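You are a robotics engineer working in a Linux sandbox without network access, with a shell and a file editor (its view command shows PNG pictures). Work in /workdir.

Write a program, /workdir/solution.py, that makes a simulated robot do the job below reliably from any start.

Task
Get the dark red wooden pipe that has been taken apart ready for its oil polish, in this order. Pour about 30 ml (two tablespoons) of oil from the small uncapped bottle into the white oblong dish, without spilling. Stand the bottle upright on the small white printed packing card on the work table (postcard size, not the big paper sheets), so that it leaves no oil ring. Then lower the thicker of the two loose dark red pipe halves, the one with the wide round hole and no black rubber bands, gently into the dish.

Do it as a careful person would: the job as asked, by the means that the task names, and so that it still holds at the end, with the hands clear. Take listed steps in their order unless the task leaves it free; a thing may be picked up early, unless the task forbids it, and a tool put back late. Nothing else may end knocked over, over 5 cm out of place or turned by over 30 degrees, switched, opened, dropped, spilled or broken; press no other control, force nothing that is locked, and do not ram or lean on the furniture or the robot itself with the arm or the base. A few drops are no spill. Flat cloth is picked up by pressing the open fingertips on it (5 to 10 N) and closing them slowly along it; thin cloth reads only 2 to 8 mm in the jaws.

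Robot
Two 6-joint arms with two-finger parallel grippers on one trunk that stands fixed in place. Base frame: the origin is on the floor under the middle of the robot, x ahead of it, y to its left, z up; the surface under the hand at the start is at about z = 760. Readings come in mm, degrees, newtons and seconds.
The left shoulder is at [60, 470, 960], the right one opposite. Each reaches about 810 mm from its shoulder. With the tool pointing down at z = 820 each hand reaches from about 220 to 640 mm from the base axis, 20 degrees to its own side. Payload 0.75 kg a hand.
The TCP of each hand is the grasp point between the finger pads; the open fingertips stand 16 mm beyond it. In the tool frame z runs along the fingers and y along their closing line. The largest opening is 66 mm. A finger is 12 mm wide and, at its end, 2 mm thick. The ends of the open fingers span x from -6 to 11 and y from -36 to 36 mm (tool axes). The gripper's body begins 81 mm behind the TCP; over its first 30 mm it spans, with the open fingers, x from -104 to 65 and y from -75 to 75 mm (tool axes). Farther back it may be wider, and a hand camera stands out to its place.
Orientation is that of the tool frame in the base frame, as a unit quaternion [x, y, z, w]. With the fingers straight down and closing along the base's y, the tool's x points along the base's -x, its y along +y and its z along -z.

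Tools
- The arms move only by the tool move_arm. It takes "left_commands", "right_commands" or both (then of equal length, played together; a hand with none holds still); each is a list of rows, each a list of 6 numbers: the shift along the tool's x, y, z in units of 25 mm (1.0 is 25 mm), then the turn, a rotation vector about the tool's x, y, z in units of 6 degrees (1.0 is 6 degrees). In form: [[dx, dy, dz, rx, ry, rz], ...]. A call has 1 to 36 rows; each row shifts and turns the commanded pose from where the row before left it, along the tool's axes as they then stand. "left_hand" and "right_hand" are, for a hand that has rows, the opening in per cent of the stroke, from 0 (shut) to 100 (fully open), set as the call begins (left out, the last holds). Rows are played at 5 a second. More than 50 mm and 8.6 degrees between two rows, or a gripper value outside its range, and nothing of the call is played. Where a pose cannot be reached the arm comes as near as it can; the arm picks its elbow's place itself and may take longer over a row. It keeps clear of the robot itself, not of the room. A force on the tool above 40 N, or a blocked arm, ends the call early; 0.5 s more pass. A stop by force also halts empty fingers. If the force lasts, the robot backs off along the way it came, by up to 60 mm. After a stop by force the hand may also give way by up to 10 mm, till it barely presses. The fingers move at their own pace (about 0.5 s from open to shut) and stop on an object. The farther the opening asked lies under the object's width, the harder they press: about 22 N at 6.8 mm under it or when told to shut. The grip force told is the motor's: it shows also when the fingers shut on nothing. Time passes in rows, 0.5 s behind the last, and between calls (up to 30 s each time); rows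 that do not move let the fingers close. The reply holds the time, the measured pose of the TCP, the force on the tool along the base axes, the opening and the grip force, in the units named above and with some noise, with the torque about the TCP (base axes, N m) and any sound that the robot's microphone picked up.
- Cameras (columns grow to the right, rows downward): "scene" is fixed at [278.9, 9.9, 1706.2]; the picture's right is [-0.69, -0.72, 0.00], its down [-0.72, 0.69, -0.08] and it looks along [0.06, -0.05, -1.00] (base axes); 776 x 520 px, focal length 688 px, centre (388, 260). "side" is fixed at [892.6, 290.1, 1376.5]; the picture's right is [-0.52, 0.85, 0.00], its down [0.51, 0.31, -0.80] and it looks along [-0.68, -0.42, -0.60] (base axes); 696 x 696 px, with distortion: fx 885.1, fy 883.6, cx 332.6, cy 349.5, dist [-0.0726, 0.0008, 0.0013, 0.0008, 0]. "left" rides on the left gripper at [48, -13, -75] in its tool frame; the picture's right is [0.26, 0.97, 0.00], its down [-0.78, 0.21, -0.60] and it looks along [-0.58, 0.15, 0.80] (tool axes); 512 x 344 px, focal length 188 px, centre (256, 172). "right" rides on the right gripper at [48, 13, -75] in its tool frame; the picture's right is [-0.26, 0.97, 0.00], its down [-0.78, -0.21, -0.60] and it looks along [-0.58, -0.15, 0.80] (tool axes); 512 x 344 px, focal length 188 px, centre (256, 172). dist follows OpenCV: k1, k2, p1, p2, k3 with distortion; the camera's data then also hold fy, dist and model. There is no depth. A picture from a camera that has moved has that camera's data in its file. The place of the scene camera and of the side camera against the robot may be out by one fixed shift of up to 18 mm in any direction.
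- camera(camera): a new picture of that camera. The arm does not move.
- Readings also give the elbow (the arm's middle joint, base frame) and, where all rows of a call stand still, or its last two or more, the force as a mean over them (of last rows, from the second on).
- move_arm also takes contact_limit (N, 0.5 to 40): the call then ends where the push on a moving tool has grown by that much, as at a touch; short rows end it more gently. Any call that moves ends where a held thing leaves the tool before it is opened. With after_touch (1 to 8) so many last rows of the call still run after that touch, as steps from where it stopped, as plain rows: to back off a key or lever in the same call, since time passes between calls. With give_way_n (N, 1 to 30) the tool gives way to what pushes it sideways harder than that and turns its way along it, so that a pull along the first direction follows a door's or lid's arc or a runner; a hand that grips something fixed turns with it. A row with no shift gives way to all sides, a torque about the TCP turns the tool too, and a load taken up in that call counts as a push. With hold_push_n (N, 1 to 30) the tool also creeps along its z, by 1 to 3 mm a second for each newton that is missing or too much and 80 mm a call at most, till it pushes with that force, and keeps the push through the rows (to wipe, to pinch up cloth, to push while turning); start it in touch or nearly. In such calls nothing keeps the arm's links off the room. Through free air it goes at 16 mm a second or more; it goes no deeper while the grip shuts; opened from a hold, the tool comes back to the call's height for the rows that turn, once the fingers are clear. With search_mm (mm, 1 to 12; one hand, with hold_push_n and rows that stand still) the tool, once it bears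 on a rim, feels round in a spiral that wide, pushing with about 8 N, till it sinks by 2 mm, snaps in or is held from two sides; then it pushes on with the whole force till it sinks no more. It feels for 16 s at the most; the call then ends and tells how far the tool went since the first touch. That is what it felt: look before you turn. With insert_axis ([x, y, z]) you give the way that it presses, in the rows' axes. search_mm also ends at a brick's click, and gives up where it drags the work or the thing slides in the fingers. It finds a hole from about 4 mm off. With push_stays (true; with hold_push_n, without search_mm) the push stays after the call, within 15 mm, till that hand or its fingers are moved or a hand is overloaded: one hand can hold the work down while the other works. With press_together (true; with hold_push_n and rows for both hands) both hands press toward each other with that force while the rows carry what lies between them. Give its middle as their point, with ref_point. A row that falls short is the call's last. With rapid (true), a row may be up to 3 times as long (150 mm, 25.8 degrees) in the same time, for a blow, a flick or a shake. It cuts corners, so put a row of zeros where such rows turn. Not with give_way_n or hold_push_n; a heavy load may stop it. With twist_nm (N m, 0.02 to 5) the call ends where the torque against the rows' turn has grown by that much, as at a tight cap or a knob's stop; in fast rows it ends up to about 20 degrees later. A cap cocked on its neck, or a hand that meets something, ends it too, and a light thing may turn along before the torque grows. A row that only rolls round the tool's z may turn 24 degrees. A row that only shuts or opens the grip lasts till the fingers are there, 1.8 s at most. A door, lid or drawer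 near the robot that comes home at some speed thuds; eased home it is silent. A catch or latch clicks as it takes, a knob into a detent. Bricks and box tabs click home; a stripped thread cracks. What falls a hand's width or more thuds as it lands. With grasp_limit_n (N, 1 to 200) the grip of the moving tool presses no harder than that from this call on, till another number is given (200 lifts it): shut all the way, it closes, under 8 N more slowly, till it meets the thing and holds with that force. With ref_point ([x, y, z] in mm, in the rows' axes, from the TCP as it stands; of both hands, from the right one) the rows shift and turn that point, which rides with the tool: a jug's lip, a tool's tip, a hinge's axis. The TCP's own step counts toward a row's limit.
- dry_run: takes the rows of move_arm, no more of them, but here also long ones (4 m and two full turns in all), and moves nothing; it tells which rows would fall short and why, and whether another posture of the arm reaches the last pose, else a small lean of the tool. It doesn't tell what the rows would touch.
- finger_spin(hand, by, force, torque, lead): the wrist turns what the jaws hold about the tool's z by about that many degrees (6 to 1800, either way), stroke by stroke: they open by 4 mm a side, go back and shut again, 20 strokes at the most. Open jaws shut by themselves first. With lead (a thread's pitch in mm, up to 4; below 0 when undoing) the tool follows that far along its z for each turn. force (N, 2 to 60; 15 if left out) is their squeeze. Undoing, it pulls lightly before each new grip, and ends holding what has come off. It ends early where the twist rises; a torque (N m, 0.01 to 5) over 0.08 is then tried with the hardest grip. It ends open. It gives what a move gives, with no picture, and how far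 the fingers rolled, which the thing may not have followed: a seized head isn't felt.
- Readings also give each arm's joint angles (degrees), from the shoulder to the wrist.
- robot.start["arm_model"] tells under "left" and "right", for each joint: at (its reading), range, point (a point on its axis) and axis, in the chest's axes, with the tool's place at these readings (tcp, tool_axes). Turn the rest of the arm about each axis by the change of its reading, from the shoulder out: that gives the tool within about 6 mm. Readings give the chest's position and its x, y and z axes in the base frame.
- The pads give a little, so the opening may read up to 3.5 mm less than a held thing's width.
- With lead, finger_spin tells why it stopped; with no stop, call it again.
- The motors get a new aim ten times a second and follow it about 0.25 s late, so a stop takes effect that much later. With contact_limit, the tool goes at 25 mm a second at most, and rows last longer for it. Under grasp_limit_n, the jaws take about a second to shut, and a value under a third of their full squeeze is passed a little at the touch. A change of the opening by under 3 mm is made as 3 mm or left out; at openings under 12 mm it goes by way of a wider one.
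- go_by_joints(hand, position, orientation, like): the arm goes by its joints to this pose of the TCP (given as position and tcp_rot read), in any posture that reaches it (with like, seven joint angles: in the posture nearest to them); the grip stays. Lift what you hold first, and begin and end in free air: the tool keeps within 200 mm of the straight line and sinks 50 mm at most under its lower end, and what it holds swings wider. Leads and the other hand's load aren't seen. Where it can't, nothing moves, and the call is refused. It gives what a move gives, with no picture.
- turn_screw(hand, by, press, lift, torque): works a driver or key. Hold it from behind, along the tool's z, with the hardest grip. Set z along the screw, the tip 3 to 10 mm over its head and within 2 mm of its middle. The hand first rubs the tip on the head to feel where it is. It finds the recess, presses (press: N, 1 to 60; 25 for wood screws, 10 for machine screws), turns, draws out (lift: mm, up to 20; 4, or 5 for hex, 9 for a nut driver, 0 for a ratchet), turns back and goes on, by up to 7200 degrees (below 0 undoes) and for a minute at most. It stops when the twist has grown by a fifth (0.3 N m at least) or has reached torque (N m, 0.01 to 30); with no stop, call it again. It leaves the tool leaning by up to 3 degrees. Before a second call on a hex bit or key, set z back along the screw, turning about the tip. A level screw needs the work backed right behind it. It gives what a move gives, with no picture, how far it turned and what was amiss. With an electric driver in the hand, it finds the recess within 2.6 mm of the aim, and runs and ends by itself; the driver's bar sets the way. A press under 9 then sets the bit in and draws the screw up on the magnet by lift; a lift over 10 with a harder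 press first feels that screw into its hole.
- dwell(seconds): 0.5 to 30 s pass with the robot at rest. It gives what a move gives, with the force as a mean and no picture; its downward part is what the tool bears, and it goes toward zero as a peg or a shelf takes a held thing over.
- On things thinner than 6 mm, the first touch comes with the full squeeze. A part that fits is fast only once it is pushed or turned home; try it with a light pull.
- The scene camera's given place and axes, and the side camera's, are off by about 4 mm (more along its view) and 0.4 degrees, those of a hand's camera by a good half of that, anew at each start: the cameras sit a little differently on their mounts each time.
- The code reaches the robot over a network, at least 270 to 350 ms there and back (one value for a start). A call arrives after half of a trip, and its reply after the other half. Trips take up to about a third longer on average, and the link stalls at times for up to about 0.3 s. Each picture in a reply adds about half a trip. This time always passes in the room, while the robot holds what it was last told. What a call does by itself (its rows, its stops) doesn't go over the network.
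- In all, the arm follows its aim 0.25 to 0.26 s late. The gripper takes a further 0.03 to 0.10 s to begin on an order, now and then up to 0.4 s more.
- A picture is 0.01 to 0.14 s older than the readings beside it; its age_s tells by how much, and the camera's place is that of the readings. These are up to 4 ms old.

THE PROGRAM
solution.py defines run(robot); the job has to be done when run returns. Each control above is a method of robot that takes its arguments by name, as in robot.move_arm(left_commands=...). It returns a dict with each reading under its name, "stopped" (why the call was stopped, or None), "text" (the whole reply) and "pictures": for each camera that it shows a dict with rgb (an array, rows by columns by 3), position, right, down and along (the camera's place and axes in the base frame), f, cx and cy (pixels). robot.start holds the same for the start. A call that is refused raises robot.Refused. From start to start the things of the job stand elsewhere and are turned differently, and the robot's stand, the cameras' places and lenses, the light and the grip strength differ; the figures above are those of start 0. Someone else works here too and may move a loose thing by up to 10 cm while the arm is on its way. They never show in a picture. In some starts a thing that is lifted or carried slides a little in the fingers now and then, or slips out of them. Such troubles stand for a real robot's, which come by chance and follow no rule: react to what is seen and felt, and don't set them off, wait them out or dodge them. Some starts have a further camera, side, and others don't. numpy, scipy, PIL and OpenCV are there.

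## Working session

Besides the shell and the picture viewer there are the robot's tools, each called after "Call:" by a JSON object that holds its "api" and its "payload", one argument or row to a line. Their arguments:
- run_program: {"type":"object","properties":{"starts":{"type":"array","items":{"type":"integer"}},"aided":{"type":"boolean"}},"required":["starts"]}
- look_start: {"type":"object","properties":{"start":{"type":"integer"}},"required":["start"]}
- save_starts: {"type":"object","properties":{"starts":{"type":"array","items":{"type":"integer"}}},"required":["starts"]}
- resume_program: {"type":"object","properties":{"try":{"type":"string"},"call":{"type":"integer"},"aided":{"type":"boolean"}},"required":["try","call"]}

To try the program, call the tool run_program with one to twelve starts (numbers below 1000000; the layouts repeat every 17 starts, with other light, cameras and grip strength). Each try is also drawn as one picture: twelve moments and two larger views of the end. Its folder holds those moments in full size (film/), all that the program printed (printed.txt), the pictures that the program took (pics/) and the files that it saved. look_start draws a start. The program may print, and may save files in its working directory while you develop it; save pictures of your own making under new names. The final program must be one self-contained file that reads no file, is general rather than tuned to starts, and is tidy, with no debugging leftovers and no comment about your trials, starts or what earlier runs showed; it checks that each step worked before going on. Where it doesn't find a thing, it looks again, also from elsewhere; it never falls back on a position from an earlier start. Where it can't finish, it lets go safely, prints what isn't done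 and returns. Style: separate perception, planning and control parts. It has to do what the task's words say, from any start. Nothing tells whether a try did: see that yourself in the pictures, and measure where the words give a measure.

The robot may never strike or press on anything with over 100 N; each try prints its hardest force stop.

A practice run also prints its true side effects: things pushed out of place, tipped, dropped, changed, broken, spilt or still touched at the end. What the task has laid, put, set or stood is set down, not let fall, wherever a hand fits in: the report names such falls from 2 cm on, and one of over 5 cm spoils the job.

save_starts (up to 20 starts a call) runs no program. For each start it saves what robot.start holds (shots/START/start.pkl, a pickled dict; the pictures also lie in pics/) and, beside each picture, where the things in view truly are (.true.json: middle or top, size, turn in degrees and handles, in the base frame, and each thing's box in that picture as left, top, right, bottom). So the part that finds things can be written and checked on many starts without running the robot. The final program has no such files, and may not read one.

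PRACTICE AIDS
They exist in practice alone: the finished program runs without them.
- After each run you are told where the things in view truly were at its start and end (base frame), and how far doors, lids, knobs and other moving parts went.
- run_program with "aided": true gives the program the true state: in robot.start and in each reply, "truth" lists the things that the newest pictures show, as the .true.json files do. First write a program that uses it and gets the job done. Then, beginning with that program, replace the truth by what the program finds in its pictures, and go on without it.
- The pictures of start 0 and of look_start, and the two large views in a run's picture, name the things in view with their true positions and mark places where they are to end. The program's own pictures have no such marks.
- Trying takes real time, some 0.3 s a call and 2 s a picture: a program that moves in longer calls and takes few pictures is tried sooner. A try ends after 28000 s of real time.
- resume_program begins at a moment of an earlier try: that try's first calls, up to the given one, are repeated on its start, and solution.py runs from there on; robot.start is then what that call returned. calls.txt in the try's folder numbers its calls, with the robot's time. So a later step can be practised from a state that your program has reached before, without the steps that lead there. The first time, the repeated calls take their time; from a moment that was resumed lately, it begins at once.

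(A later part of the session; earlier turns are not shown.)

Call:
{"api": "run_program", "payload": {
  "starts": [238,241,242,244,246,247,248,249,250,251,254,256]
}}

```text
start 238: the program ran to its end; ended at 283 s after 164 calls; force stops 0; side effects: none; picture: runs/018_start238/film.png
truly, at the start (base frame, mm): bottle of mineral oil middle [369.0, -146.0, 821.0], turned -111.0 degrees; oblong dish middle [494.0, 74.0, 768.0], turned 97.0 degrees; packing card middle [477.0, -131.0, 761.0], turned -72.0 degrees; padauk pipe bowl middle [360.0, 40.0, 777.0], turned -90.0 degrees; blue polishing cloth middle [445.0, 46.0, 772.0], its own corners [[476.0, 28.0, 767.0], [462.0, 75.0, 770.0], [417.0, 62.0, 764.0], [427.0, 15.0, 767.0]], 95% lying open; padauk pipe stem middle [468.0, 106.0, 775.0], turned -90.0 degrees; lid middle [540.0, -300.0, 767.0], turned -90.0 degrees; pat of beeswax middle [497.0, 157.0, 768.0], turned 59.0 degrees; paper towel middle [715.0, -15.0, 760.0], its own corners [[575.0, 235.0, 761.0], [575.0, -265.0, 762.0], [855.0, -265.0, 763.0], [855.0, 235.0, 760.0]], 100% lying open; bloodwood pipe stem middle [679.0, 187.0, 794.0], turned -27.0 degrees; bloodwood pipe bowl middle [679.0, 187.0, 778.0], turned -27.0 degrees; lid middle [735.0, -325.0, 780.0], turned -78.0 degrees; rubber ring middle [693.0, 196.0, 785.0]; tin of paste wax middle [735.0, -325.0, 770.0], turned -78.0 degrees; rubber ring middle [759.0, -64.0, 762.0]
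truly, at the end (base frame, mm): bottle of mineral oil middle [470.0, -134.0, 823.0], turned -126.0 degrees; oblong dish middle [494.0, 74.0, 768.0], turned 97.0 degrees; packing card middle [477.0, -131.0, 761.0], turned -72.0 degrees; padauk pipe bowl middle [505.0, 10.0, 782.0], turned -38.0 degrees; lid middle [540.0, -300.0, 767.0], turned -90.0 degrees; pat of beeswax middle [497.0, 157.0, 768.0], turned 59.0 degrees; padauk pipe stem middle [468.0, 106.0, 775.0], turned -90.0 degrees
The dish holds about 31 ml of oil.
The job is done.

start 241: the program ran to its end; ended at 550 s after 304 calls; force stops 0; side effects: spilled 4 ml or g; something was spilt; picture: runs/018_start241/film.png
truly, at the start (base frame, mm): bottle of mineral oil middle [395.0, -150.0, 821.0], turned -90.0 degrees; oblong dish middle [485.0, 60.0, 768.0], turned -90.0 degrees; packing card middle [515.0, -160.0, 761.0], turned -90.0 degrees; padauk pipe bowl middle [360.0, 40.0, 777.0], turned -90.0 degrees; pat of beeswax middle [472.0, -22.0, 768.0], turned -127.0 degrees; padauk pipe stem middle [507.0, 26.0, 775.0], turned 84.0 degrees; blue polishing cloth middle [537.0, 82.0, 772.0], its own corners [[508.0, 103.0, 767.0], [517.0, 55.0, 770.0], [563.0, 63.0, 764.0], [558.0, 111.0, 767.0]], 94% lying open; lid middle [540.0, -300.0, 767.0], turned -90.0 degrees
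truly, at the end (base frame, mm): bottle of mineral oil middle [508.0, -160.0, 823.0], turned -101.0 degrees; oblong dish middle [485.0, 60.0, 768.0], turned -90.0 degrees; packing card middle [515.0, -160.0, 761.0], turned -90.0 degrees; padauk pipe bowl middle [479.0, 125.0, 782.0], turned 165.0 degrees; lid middle [540.0, -300.0, 767.0], turned -90.0 degrees
Trying again, as the bottle slid in the fingers.
Trying again, as the bottle slid in the fingers.
Trying again, as the bottle slid in the fingers.
Trying again, as the bottle slid in the fingers.
The dish holds about 29 ml of oil.
Trying again, as the bowl is not seen where it was.
The job is done.

start 242: the program ran to its end; ended at 290 s after 178 calls; force stops 0; side effects: none; picture: runs/018_start242/film.png
truly, at the start (base frame, mm): bottle of mineral oil middle [295.0, -150.0, 821.0], turned -90.0 degrees; oblong dish middle [385.0, 60.0, 768.0], turned -90.0 degrees; packing card middle [415.0, -160.0, 761.0], turned -90.0 degrees; padauk pipe bowl middle [260.0, 40.0, 777.0], turned -90.0 degrees; blue polishing cloth middle [437.0, 82.0, 772.0], its own corners [[408.0, 103.0, 767.0], [417.0, 55.0, 770.0], [463.0, 63.0, 764.0], [458.0, 111.0, 767.0]], 94% lying open; padauk pipe stem middle [407.0, 25.0, 775.0], turned 84.0 degrees; pat of beeswax middle [372.0, -22.0, 768.0], turned -127.0 degrees; bloodwood pipe stem middle [579.0, 187.0, 794.0], turned -27.0 degrees; rubber ring middle [580.0, 170.0, 785.0]; bloodwood pipe bowl middle [579.0, 187.0, 778.0], turned -27.0 degrees; lid middle [440.0, -300.0, 767.0], turned -90.0 degrees; walnut pipe stem middle [641.0, 163.0, 795.0], turned -35.0 degrees; rubber ring middle [640.0, 147.0, 785.0]; walnut pipe bowl middle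 [641.0, 163.0, 779.0], turned -35.0 degrees; paper towel middle [615.0, -15.0, 760.0], its own corners [[475.0, 235.0, 761.0], [475.0, -265.0, 762.0], [755.0, -265.0, 763.0], [755.0, 235.0, 760.0]], 100% lying open; maple pipe stem middle [686.0, 144.0, 794.0], turned -28.0 degrees
truly, at the end (base frame, mm): bottle of mineral oil middle [417.0, -160.0, 823.0], turned -138.0 degrees; oblong dish middle [385.0, 60.0, 768.0], turned -90.0 degrees; packing card middle [415.0, -160.0, 761.0], turned -90.0 degrees; padauk pipe bowl middle [383.0, 125.0, 782.0], turned 150.0 degrees; lid middle [440.0, -300.0, 767.0], turned -90.0 degrees; bar of buffing compound middle [620.0, -440.0, 771.0], turned -76.0 degrees; bloodwood pipe stem middle [579.0, 187.0, 794.0], turned -27.0 degrees; lid middle [635.0, -325.0, 780.0], turned -78.0 degrees; bloodwood pipe bowl middle [579.0, 187.0, 778.0], turned -27.0 degrees; tin of paste wax middle [635.0, -325.0, 770.0], turned -78.0 degrees; rubber ring middle [580.0, 170.0, 785.0]; oak pipe stem middle [665.0, 425.0, 776.0], turned 7.0 degrees; left eye shield of the buffer middle [752.0, -450.0, 954.0], turned to -0.0 degrees (shut 0.0, open 95.0); blue polishing cloth middle [437.0, 82.0, 771.0], its own corners [[408.0, 103.0, 766.0], [418.0, 55.0, 766.0], [461.0, 63.0, 763.0], [457.0, 111.0, 767.0]], 91% lying open; oak pipe bowl middle [677.0, 475.0, 782.0], turned 3.0 degrees; yellow rag middle [601.0, -586.0, 762.0], its own corners [[531.0, -533.0, 762.0], [546.0, -654.0, 761.0], [667.0, -635.0, 765.0], [648.0, -517.0, 763.0]], 95% lying open
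truly, parts that move: left eye shield of the buffer turns from 0 (shut) to 95 (open) degrees: -0 at the start, -0 to -0 on the way, -0 at the end
The dish holds about 28 ml of oil.
The job is done.

start 244: the program ran to its end; ended at 297 s after 165 calls; force stops 0; side effects: none; picture: runs/018_start244/film.png
truly, at the start (base frame, mm): bottle of mineral oil middle [295.0, -150.0, 821.0], turned -90.0 degrees; oblong dish middle [385.0, 60.0, 768.0], turned -90.0 degrees; packing card middle [415.0, -160.0, 761.0], turned -90.0 degrees; padauk pipe bowl middle [260.0, 40.0, 777.0], turned -90.0 degrees; lid middle [440.0, -300.0, 767.0], turned -90.0 degrees; blue polishing cloth middle [437.0, 82.0, 772.0], its own corners [[408.0, 103.0, 767.0], [417.0, 55.0, 770.0], [463.0, 63.0, 764.0], [458.0, 111.0, 767.0]], 94% lying open; padauk pipe stem middle [407.0, 25.0, 775.0], turned 84.0 degrees; pat of beeswax middle [372.0, -22.0, 768.0], turned -127.0 degrees; bloodwood pipe stem middle [579.0, 187.0, 794.0], turned -27.0 degrees; rubber ring middle [580.0, 170.0, 785.0]; bloodwood pipe bowl middle [579.0, 187.0, 778.0], turned -27.0 degrees; lid middle [635.0, -325.0, 780.0], turned -78.0 degrees; tin of paste wax middle [635.0, -325.0, 770.0], turned -78.0 degrees; paper towel middle [615.0, -15.0, 760.0], its own corners [[475.0, 235.0, 761.0], [475.0, -265.0, 762.0], [755.0, -265.0, 763.0], [755.0, 235.0, 760.0]], 100% lying open; walnut pipe stem middle [641.0, 163.0, 795.0], turned -35.0 degrees; rubber ring middle [640.0, 147.0, 785.0]
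truly, at the end (base frame, mm): bottle of mineral oil middle [418.0, -160.0, 823.0], turned -139.0 degrees; oblong dish middle [385.0, 60.0, 768.0], turned -90.0 degrees; packing card middle [415.0, -160.0, 761.0], turned -90.0 degrees; padauk pipe bowl middle [382.0, 128.0, 782.0], turned 120.0 degrees; lid middle [440.0, -300.0, 767.0], turned -90.0 degrees; bar of buffing compound middle [620.0, -440.0, 771.0], turned -76.0 degrees; bloodwood pipe stem middle [579.0, 187.0, 794.0], turned -27.0 degrees; lid middle [635.0, -325.0, 780.0], turned -78.0 degrees; bloodwood pipe bowl middle [579.0, 187.0, 778.0], turned -27.0 degrees; tin of paste wax middle [635.0, -325.0, 770.0], turned -78.0 degrees; rubber ring middle [580.0, 170.0, 785.0]; left eye shield of the buffer middle [752.0, -450.0, 954.0], turned to -0.0 degrees (shut 0.0, open 95.0); oak pipe stem middle [665.0, 425.0, 776.0], turned 7.0 degrees; blue polishing cloth middle [437.0, 82.0, 771.0], its own corners [[408.0, 103.0, 766.0], [418.0, 55.0, 766.0], [461.0, 63.0, 763.0], [457.0, 111.0, 767.0]], 91% lying open; yellow rag middle [601.0, -586.0, 762.0], its own corners [[531.0, -533.0, 762.0], [546.0, -654.0, 761.0], [667.0, -635.0, 765.0], [648.0, -517.0, 763.0]], 95% lying open; oak pipe bowl middle [677.0, 475.0, 782.0], turned 3.0 degrees
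truly, parts that move: left eye shield of the buffer turns from 0 (shut) to 95 (open) degrees: -0 at the start, -0 to -0 on the way, -0 at the end
The dish holds about 31 ml of oil.
The job is done.

start 246: the program ran to its end; ended at 274 s after 161 calls; force stops 0; side effects: none; picture: runs/018_start246/film.png
truly, at the start (base frame, mm): bottle of mineral oil middle [295.0, -100.0, 821.0], turned -90.0 degrees; oblong dish middle [385.0, 110.0, 768.0], turned -90.0 degrees; packing card middle [415.0, -110.0, 761.0], turned -90.0 degrees; padauk pipe bowl middle [260.0, 90.0, 777.0], turned -90.0 degrees; pat of beeswax middle [372.0, 28.0, 768.0], turned -127.0 degrees; blue polishing cloth middle [437.0, 132.0, 772.0], its own corners [[408.0, 153.0, 767.0], [417.0, 105.0, 770.0], [463.0, 113.0, 764.0], [458.0, 161.0, 767.0]], 94% lying open; padauk pipe stem middle [407.0, 75.0, 775.0], turned 84.0 degrees; lid middle [440.0, -250.0, 767.0], turned -90.0 degrees; bloodwood pipe stem middle [579.0, 237.0, 794.0], turned -27.0 degrees; rubber ring middle [580.0, 220.0, 785.0]; bloodwood pipe bowl middle [579.0, 237.0, 778.0], turned -27.0 degrees
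truly, at the end (base frame, mm): bottle of mineral oil middle [417.0, -109.0, 823.0], turned -138.0 degrees; oblong dish middle [385.0, 110.0, 768.0], turned -90.0 degrees; packing card middle [415.0, -110.0, 761.0], turned -90.0 degrees; padauk pipe bowl middle [382.0, 177.0, 782.0], turned 150.0 degrees; lid middle [440.0, -250.0, 767.0], turned -90.0 degrees; bloodwood pipe stem middle [579.0, 237.0, 794.0], turned -27.0 degrees; blue polishing cloth middle [437.0, 132.0, 771.0], its own corners [[408.0, 153.0, 766.0], [418.0, 105.0, 766.0], [461.0, 113.0, 763.0], [457.0, 161.0, 767.0]], 91% lying open; bloodwood pipe bowl middle [579.0, 237.0, 778.0], turned -27.0 degrees; rubber ring middle [580.0, 220.0, 785.0]; bar of buffing compound middle [620.0, -390.0, 771.0], turned -76.0 degrees; yellow rag middle [601.0, -536.0, 762.0], its own corners [[531.0, -483.0, 762.0], [546.0, -604.0, 761.0], [667.0, -585.0, 765.0], [648.0, -467.0, 763.0]], 95% lying open; lid middle [635.0, -275.0, 780.0], turned -78.0 degrees; left eye shield of the buffer middle [752.0, -400.0, 954.0], turned to -0.0 degrees (shut 0.0, open 95.0); padauk pipe stem middle [407.0, 75.0, 775.0], turned 84.0 degrees; tin of paste wax middle [635.0, -275.0, 770.0], turned -78.0 degrees; walnut pipe stem middle [641.0, 213.0, 795.0], turned -35.0 degrees
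truly, parts that move: left eye shield of the buffer turns from 0 (shut) to 95 (open) degrees: -0 at the start, -0 to -0 on the way, -0 at the end
The dish holds about 29 ml of oil.
The job is done.

start 247: the program ran to its end; ended at 302 s after 176 calls; force stops 0; side effects: none; picture: runs/018_start247/film.png
truly, at the start (base frame, mm): bottle of mineral oil middle [390.0, -193.0, 821.0], turned -19.0 degrees; oblong dish middle [418.0, 43.0, 768.0], turned 102.0 degrees; packing card middle [465.0, -160.0, 761.0], turned -90.0 degrees; padauk pipe bowl middle [310.0, 40.0, 777.0], turned -90.0 degrees; padauk pipe stem middle [389.0, 72.0, 775.0], turned -84.0 degrees; pat of beeswax middle [413.0, 125.0, 768.0], turned 65.0 degrees; lid middle [490.0, -300.0, 767.0], turned -90.0 degrees; blue polishing cloth middle [372.0, 10.0, 772.0], its own corners [[405.0, -4.0, 767.0], [386.0, 41.0, 770.0], [343.0, 24.0, 764.0], [357.0, -23.0, 767.0]], 94% lying open; bloodwood pipe stem middle [629.0, 187.0, 794.0], turned -27.0 degrees; lid middle [685.0, -325.0, 780.0], turned -78.0 degrees; tin of paste wax middle [685.0, -325.0, 770.0], turned -78.0 degrees; bloodwood pipe bowl middle [629.0, 187.0, 778.0], turned -27.0 degrees; bar of buffing compound middle [670.0, -440.0, 771.0], turned -76.0 degrees; walnut pipe stem middle [691.0, 163.0, 795.0], turned -35.0 degrees; walnut pipe bowl middle [691.0, 163.0, 779.0], turned -35.0 degrees; paper towel middle [665.0, -15.0, 760.0], its own corners [[525.0, 235.0, 761.0], [525.0, -265.0, 762.0], [805.0, -265.0, 763.0], [805.0, 235.0, 760.0]], 100% lying open
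truly, at the end (base frame, mm): bottle of mineral oil middle [467.0, -161.0, 823.0], turned -22.0 degrees; oblong dish middle [418.0, 43.0, 768.0], turned 102.0 degrees; packing card middle [465.0, -160.0, 761.0], turned -90.0 degrees; padauk pipe bowl middle [437.0, 10.0, 782.0], turned 12.0 degrees; lid middle [490.0, -300.0, 767.0], turned -90.0 degrees; pat of beeswax middle [413.0, 125.0, 768.0], turned 65.0 degrees; padauk pipe stem middle [389.0, 72.0, 775.0], turned -84.0 degrees; bar of buffing compound middle [670.0, -440.0, 771.0], turned -76.0 degrees; bloodwood pipe stem middle [629.0, 187.0, 794.0], turned -27.0 degrees
The dish holds about 29 ml of oil.
Trying again, as the bowl is not seen where it was.
The job is done.

start 248: the program ran to its end; ended at 413 s after 230 calls; force stops 1, the hardest at 40 N; side effects: none; picture: runs/018_start248/film.png
truly, at the start (base frame, mm): bottle of mineral oil middle [379.0, -66.0, 821.0], turned -38.0 degrees; oblong dish middle [449.0, 112.0, 768.0], turned 92.0 degrees; packing card middle [465.0, -110.0, 761.0], turned -90.0 degrees; padauk pipe bowl middle [310.0, 90.0, 777.0], turned -90.0 degrees; padauk pipe stem middle [426.0, 145.0, 775.0], turned -94.0 degrees; pat of beeswax middle [458.0, 194.0, 768.0], turned 55.0 degrees; blue polishing cloth middle [398.0, 87.0, 772.0], its own corners [[428.0, 68.0, 767.0], [417.0, 115.0, 770.0], [372.0, 105.0, 764.0], [378.0, 58.0, 767.0]], 93% lying open; bloodwood pipe stem middle [629.0, 237.0, 794.0], turned -27.0 degrees; rubber ring middle [630.0, 220.0, 785.0]; bloodwood pipe bowl middle [629.0, 237.0, 778.0], turned -27.0 degrees; lid middle [490.0, -250.0, 767.0], turned -90.0 degrees; walnut pipe stem middle [691.0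, 213.0, 795.0], turned -35.0 degrees; rubber ring middle [690.0, 197.0, 785.0]; walnut pipe bowl middle [691.0, 213.0, 779.0], turned -35.0 degrees; order list middle [706.0, 268.0, 761.0], its own corners [[560.0, 367.0, 760.0], [574.0, 152.0, 761.0], [852.0, 169.0, 760.0], [838.0, 385.0, 760.0]], 100% lying open; paper towel middle [665.0, 35.0, 760.0], its own corners [[525.0, 285.0, 761.0], [525.0, -215.0, 762.0], [805.0, -215.0, 763.0], [805.0, 285.0, 760.0]], 100% lying open
truly, at the end (base frame, mm): bottle of mineral oil middle [462.0, -110.0, 823.0], turned -62.0 degrees; oblong dish middle [449.0, 112.0, 768.0], turned 93.0 degrees; packing card middle [465.0, -110.0, 761.0], turned -90.0 degrees; padauk pipe bowl middle [459.0, 44.0, 782.0], turned -28.0 degrees; lid middle [490.0, -250.0, 767.0], turned -90.0 degrees; pat of beeswax middle [458.0, 194.0, 768.0], turned 55.0 degrees; padauk pipe stem middle [426.0, 145.0, 775.0], turned -94.0 degrees; bloodwood pipe stem middle [629.0, 237.0, 794.0], turned -27.0 degrees; blue polishing cloth middle [398.0, 87.0, 771.0], its own corners [[428.0, 67.0, 766.0], [416.0, 115.0, 766.0], [373.0, 105.0, 763.0], [380.0, 57.0, 767.0]], 90% lying open; bloodwood pipe bowl middle [629.0, 237.0, 778.0], turned -27.0 degrees; rubber ring middle [630.0, 220.0, 785.0]; bar of buffing compound middle [670.0, -390.0, 771.0], turned -76.0 degrees
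Trying again, as the bottle slipped out of the fingers.
Trying again, as the bottle slipped out of the fingers.
The dish holds about 35 ml of oil.
Trying again, as the left arm was stopped: stopped in row 4 (left hand): the force on the tool passed its limit at 40 N (the readings are from after the stop); the commanded pose is now the measured one.
The job is done.

start 249: the program ran to its end; ended at 291 s after 175 calls; force stops 0; side effects: none; picture: runs/018_start249/film.png
truly, at the start (base frame, mm): bottle of mineral oil middle [285.0, -69.0, 821.0], turned -159.0 degrees; oblong dish middle [403.0, 95.0, 768.0], turned 86.0 degrees; packing card middle [399.0, -117.0, 761.0], turned -5.0 degrees; padauk pipe bowl middle [260.0, 40.0, 777.0], turned -90.0 degrees; lid middle [440.0, -300.0, 767.0], turned -90.0 degrees; padauk pipe stem middle [384.0, 131.0, 775.0], turned -100.0 degrees; blue polishing cloth middle [349.0, 76.0, 772.0], its own corners [[377.0, 53.0, 767.0], [372.0, 102.0, 770.0], [325.0, 97.0, 764.0], [327.0, 49.0, 767.0]], 94% lying open; pat of beeswax middle [421.0, 176.0, 768.0], turned 49.0 degrees; lid middle [635.0, -325.0, 780.0], turned -78.0 degrees; paper towel middle [615.0, -15.0, 760.0], its own corners [[475.0, 235.0, 761.0], [475.0, -265.0, 762.0], [755.0, -265.0, 763.0], [755.0, 235.0, 760.0]], 100% lying open; tin of paste wax middle [635.0, -325.0, 770.0], turned -78.0 degrees; rubber ring middle [659.0, -64.0, 762.0]; bloodwood pipe stem middle [579.0, 187.0, 794.0], turned -27.0 degrees; rubber ring middle [580.0, 170.0, 785.0]; rubber ring middle [682.0, -79.0, 762.0]; bloodwood pipe bowl middle [579.0, 187.0, 778.0], turned -27.0 degrees
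truly, at the end (base frame, mm): bottle of mineral oil middle [399.0, -118.0, 823.0], turned 151.0 degrees; oblong dish middle [403.0, 95.0, 768.0], turned 86.0 degrees; packing card middle [399.0, -117.0, 761.0], turned -5.0 degrees; padauk pipe bowl middle [410.0, 43.0, 782.0], turned -154.0 degrees; lid middle [440.0, -300.0, 767.0], turned -90.0 degrees; pat of beeswax middle [421.0, 176.0, 768.0], turned 49.0 degrees; padauk pipe stem middle [384.0, 131.0, 775.0], turned -100.0 degrees; bar of buffing compound middle [620.0, -440.0, 771.0], turned -76.0 degrees; lid middle [635.0, -325.0, 780.0], turned -78.0 degrees; bloodwood pipe stem middle [579.0, 187.0, 794.0], turned -27.0 degrees; tin of paste wax middle [635.0, -325.0, 770.0], turned -78.0 degrees; left eye shield of the buffer middle [752.0, -450.0, 954.0], turned to -0.0 degrees (shut 0.0, open 95.0); bloodwood pipe bowl middle [579.0, 187.0, 778.0], turned -27.0 degrees; rubber ring middle [580.0, 170.0, 785.0]; blue polishing cloth middle [350.0, 76.0, 771.0], its own corners [[377.0, 53.0, 766.0], [371.0, 102.0, 766.0], [327.0, 97.0, 763.0], [328.0, 49.0, 767.0]], 91% lying open; yellow rag middle [601.0, -586.0, 762.0], its own corners [[531.0, -533.0, 762.0], [546.0, -654.0, 761.0], [667.0, -635.0, 765.0], [648.0, -517.0, 763.0]], 95% lying open
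truly, parts that move: left eye shield of the buffer turns from 0 (shut) to 95 (open) degrees: -0 at the start, -0 to -0 on the way, -0 at the end
The dish holds about 28 ml of oil.
The job is done.

start 250: the program ran to its end; ended at 290 s after 168 calls; force stops 0; side effects: none; picture: runs/018_start250/film.png
truly, at the start (base frame, mm): bottle of mineral oil middle [295.0, -150.0, 821.0], turned -90.0 degrees; oblong dish middle [385.0, 60.0, 768.0], turned -90.0 degrees; packing card middle [415.0, -160.0, 761.0], turned -90.0 degrees; padauk pipe bowl middle [260.0, 40.0, 777.0], turned -90.0 degrees; blue polishing cloth middle [437.0, 82.0, 772.0], its own corners [[408.0, 103.0, 767.0], [417.0, 55.0, 770.0], [463.0, 63.0, 764.0], [458.0, 111.0, 767.0]], 94% lying open; padauk pipe stem middle [407.0, 26.0, 775.0], turned 84.0 degrees; bloodwood pipe stem middle [579.0, 187.0, 794.0], turned -27.0 degrees; rubber ring middle [580.0, 170.0, 785.0]; bloodwood pipe bowl middle [579.0, 187.0, 778.0], turned -27.0 degrees; pat of beeswax middle [372.0, -22.0, 768.0], turned -127.0 degrees; walnut pipe stem middle [641.0, 163.0, 795.0], turned -35.0 degrees; rubber ring middle [640.0, 147.0, 785.0]; walnut pipe bowl middle [641.0, 163.0, 779.0], turned -35.0 degrees; order list middle [656.0, 218.0, 761.0], its own corners [[510.0, 317.0, 760.0], [524.0, 102.0, 761.0], [802.0, 120.0, 760.0], [788.0, 335.0, 760.0]], 100% lying open; maple pipe stem middle [686.0, 145.0, 794.0], turned -28.0 degrees; rubber ring middle [686.0, 127.0, 785.0]
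truly, at the end (base frame, mm): bottle of mineral oil middle [416.0, -161.0, 823.0], turned -135.0 degrees; oblong dish middle [385.0, 60.0, 768.0], turned -90.0 degrees; packing card middle [415.0, -160.0, 761.0], turned -90.0 degrees; padauk pipe bowl middle [382.0, 125.0, 782.0], turned 120.0 degrees; lid middle [440.0, -300.0, 767.0], turned -90.0 degrees; bloodwood pipe stem middle [579.0, 187.0, 794.0], turned -27.0 degrees; bar of buffing compound middle [620.0, -440.0, 771.0], turned -76.0 degrees; bloodwood pipe bowl middle [579.0, 187.0, 778.0], turned -27.0 degrees; lid middle [635.0, -325.0, 780.0], turned -78.0 degrees; rubber ring middle [580.0, 170.0, 785.0]; oak pipe stem middle [665.0, 425.0, 776.0], turned 7.0 degrees; tin of paste wax middle [635.0, -325.0, 770.0], turned -78.0 degrees; blue polishing cloth middle [437.0, 82.0, 771.0], its own corners [[408.0, 103.0, 766.0], [418.0, 55.0, 766.0], [461.0, 63.0, 763.0], [457.0, 111.0, 767.0]], 91% lying open; left eye shield of the buffer middle [752.0, -450.0, 954.0], turned to -0.0 degrees (shut 0.0, open 95.0); oak pipe bowl middle [677.0, 475.0, 782.0], turned 3.0 degrees; yellow rag middle [601.0, -586.0, 762.0], its own corners [[531.0, -532.0, 762.0], [546.0, -654.0, 761.0], [667.0, -635.0, 765.0], [649.0, -517.0, 763.0]], 95% lying open
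truly, parts that move: left eye shield of the buffer turns from 0 (shut) to 95 (open) degrees: -0 at the start, -0 to -0 on the way, -0 at the end
The dish holds about 28 ml of oil.
The job is done.

start 251: the program ran to its end; ended at 267 s after 160 calls; force stops 0; side effects: none; picture: runs/018_start251/film.png
truly, at the start (base frame, mm): bottle of mineral oil middle [363.0, -163.0, 821.0], turned -30.0 degrees; oblong dish middle [435.0, 10.0, 768.0], turned -90.0 degrees; packing card middle [454.0, -179.0, 761.0], turned -90.0 degrees; padauk pipe bowl middle [324.0, 54.0, 777.0], turned 151.0 degrees; blue polishing cloth middle [487.0, 32.0, 772.0], its own corners [[458.0, 53.0, 767.0], [467.0, 5.0, 770.0], [513.0, 13.0, 764.0], [508.0, 61.0, 767.0]], 94% lying open; padauk pipe stem middle [457.0, -24.0, 775.0], turned 84.0 degrees; pat of beeswax middle [422.0, -72.0, 768.0], turned -127.0 degrees; bloodwood pipe stem middle [629.0, 137.0, 794.0], turned -27.0 degrees; bloodwood pipe bowl middle [629.0, 137.0, 778.0], turned -27.0 degrees; rubber ring middle [643.0, 146.0, 785.0]; lid middle [490.0, -350.0, 767.0], turned -90.0 degrees; walnut pipe stem middle [691.0, 113.0, 795.0], turned -35.0 degrees; walnut pipe bowl middle [691.0, 113.0, 779.0], turned -35.0 degrees; rubber ring middle [706.0, 120.0, 785.0]; paper towel middle [665.0, -65.0, 760.0], its own corners [[525.0, 185.0, 761.0], [525.0, -315.0, 762.0], [805.0, -315.0, 763.0], [805.0, 185.0, 760.0]], 100% lying open; order list middle [706.0, 168.0, 761.0], its own corners [[560.0, 267.0, 760.0], [574.0, 52.0, 761.0], [852.0, 70.0, 760.0], [838.0, 285.0, 760.0]], 100% lying open
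truly, at the end (base frame, mm): bottle of mineral oil middle [455.0, -177.0, 823.0], turned -39.0 degrees; oblong dish middle [435.0, 10.0, 768.0], turned -90.0 degrees; packing card middle [454.0, -179.0, 761.0], turned -90.0 degrees; padauk pipe bowl middle [430.0, 76.0, 782.0], turned 135.0 degrees; lid middle [490.0, -350.0, 767.0], turned -90.0 degrees; lid middle [685.0, -375.0, 780.0], turned -78.0 degrees
The dish holds about 33 ml of oil.
The job is done.

start 254: the program ran to its end; ended at 259 s after 153 calls; force stops 0; side effects: none; picture: runs/018_start254/film.png
truly, at the start (base frame, mm): bottle of mineral oil middle [338.0, -104.0, 821.0], turned 23.0 degrees; oblong dish middle [435.0, 110.0, 768.0], turned -90.0 degrees; packing card middle [457.0, -107.0, 761.0], turned -57.0 degrees; padauk pipe bowl middle [302.0, 181.0, 777.0], turned -102.0 degrees; pat of beeswax middle [422.0, 28.0, 768.0], turned -127.0 degrees; lid middle [490.0, -250.0, 767.0], turned -90.0 degrees; padauk pipe stem middle [457.0, 75.0, 775.0], turned 84.0 degrees; blue polishing cloth middle [487.0, 132.0, 772.0], its own corners [[458.0, 153.0, 767.0], [467.0, 105.0, 770.0], [513.0, 113.0, 764.0], [508.0, 161.0, 767.0]], 94% lying open; paper towel middle [665.0, 35.0, 760.0], its own corners [[525.0, 285.0, 761.0], [525.0, -215.0, 762.0], [805.0, -215.0, 763.0], [805.0, 285.0, 760.0]], 100% lying open; lid middle [685.0, -275.0, 780.0], turned -78.0 degrees; rubber ring middle [709.0, -14.0, 762.0]; tin of paste wax middle [685.0, -275.0, 770.0], turned -78.0 degrees
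truly, at the end (base frame, mm): bottle of mineral oil middle [458.0, -105.0, 823.0], turned 0.0 degrees; oblong dish middle [435.0, 110.0, 768.0], turned -90.0 degrees; packing card middle [457.0, -107.0, 761.0], turned -57.0 degrees; padauk pipe bowl middle [437.0, 179.0, 782.0], turned 150.0 degrees; lid middle [490.0, -250.0, 767.0], turned -90.0 degrees; blue polishing cloth middle [487.0, 132.0, 771.0], its own corners [[458.0, 153.0, 766.0], [468.0, 105.0, 766.0], [511.0, 113.0, 763.0], [507.0, 161.0, 767.0]], 91% lying open; bloodwood pipe stem middle [629.0, 237.0, 794.0], turned -27.0 degrees; bloodwood pipe bowl middle [629.0, 237.0, 778.0], turned -27.0 degrees; rubber ring middle [630.0, 220.0, 785.0]; bar of buffing compound middle [670.0, -390.0, 771.0], turned -76.0 degrees; padauk pipe stem middle [457.0, 76.0, 775.0], turned 84.0 degrees
The dish holds about 29 ml of oil.
The job is done.

start 256: the program ran to its end; ended at 275 s after 157 calls; force stops 0; side effects: none; picture: runs/018_start256/film.png
truly, at the start (base frame, mm): bottle of mineral oil middle [348.0, -78.0, 821.0], turned -72.0 degrees; oblong dish middle [402.0, 112.0, 768.0], turned -90.0 degrees; packing card middle [455.0, -76.0, 761.0], turned 2.0 degrees; padauk pipe bowl middle [310.0, 90.0, 777.0], turned -90.0 degrees; blue polishing cloth middle [454.0, 134.0, 772.0], its own corners [[425.0, 155.0, 767.0], [434.0, 107.0, 770.0], [480.0, 115.0, 764.0], [475.0, 163.0, 767.0]], 93% lying open; padauk pipe stem middle [424.0, 77.0, 775.0], turned 83.0 degrees; pat of beeswax middle [389.0, 30.0, 768.0], turned -128.0 degrees; lid middle [490.0, -250.0, 767.0], turned -90.0 degrees; bloodwood pipe stem middle [629.0, 237.0, 794.0], turned -27.0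 degrees; bloodwood pipe bowl middle [629.0, 237.0, 778.0], turned -27.0 degrees; walnut pipe stem middle [691.0, 213.0, 795.0], turned -35.0 degrees; rubber ring middle [690.0, 197.0, 785.0]; walnut pipe bowl middle [691.0, 213.0, 779.0], turned -35.0 degrees; order list middle [706.0, 268.0, 761.0], its own corners [[560.0, 367.0, 760.0], [574.0, 152.0, 761.0], [852.0, 169.0, 760.0], [838.0, 385.0, 760.0]], 100% lying open; maple pipe stem middle [736.0, 194.0, 794.0], turned -28.0 degrees
truly, at the end (base frame, mm): bottle of mineral oil middle [458.0, -76.0, 823.0], turned -82.0 degrees; oblong dish middle [402.0, 112.0, 768.0], turned -90.0 degrees; packing card middle [455.0, -76.0, 761.0], turned 2.0 degrees; padauk pipe bowl middle [397.0, 179.0, 782.0], turned 120.0 degrees; lid middle [490.0, -250.0, 767.0], turned -90.0 degrees; blue polishing cloth middle [454.0, 134.0, 771.0], its own corners [[425.0, 155.0, 766.0], [435.0, 107.0, 766.0], [478.0, 115.0, 763.0], [474.0, 163.0, 767.0]], 90% lying open; bloodwood pipe stem middle [629.0, 237.0, 794.0], turned -27.0 degrees; padauk pipe stem middle [424.0, 77.0, 775.0], turned 83.0 degrees; bloodwood pipe bowl middle [629.0, 237.0, 778.0], turned -27.0 degrees; rubber ring middle [630.0, 220.0, 785.0]; bar of buffing compound middle [670.0, -390.0, 771.0], turned -76.0 degrees
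The dish holds about 29 ml of oil.
The job is done.
```

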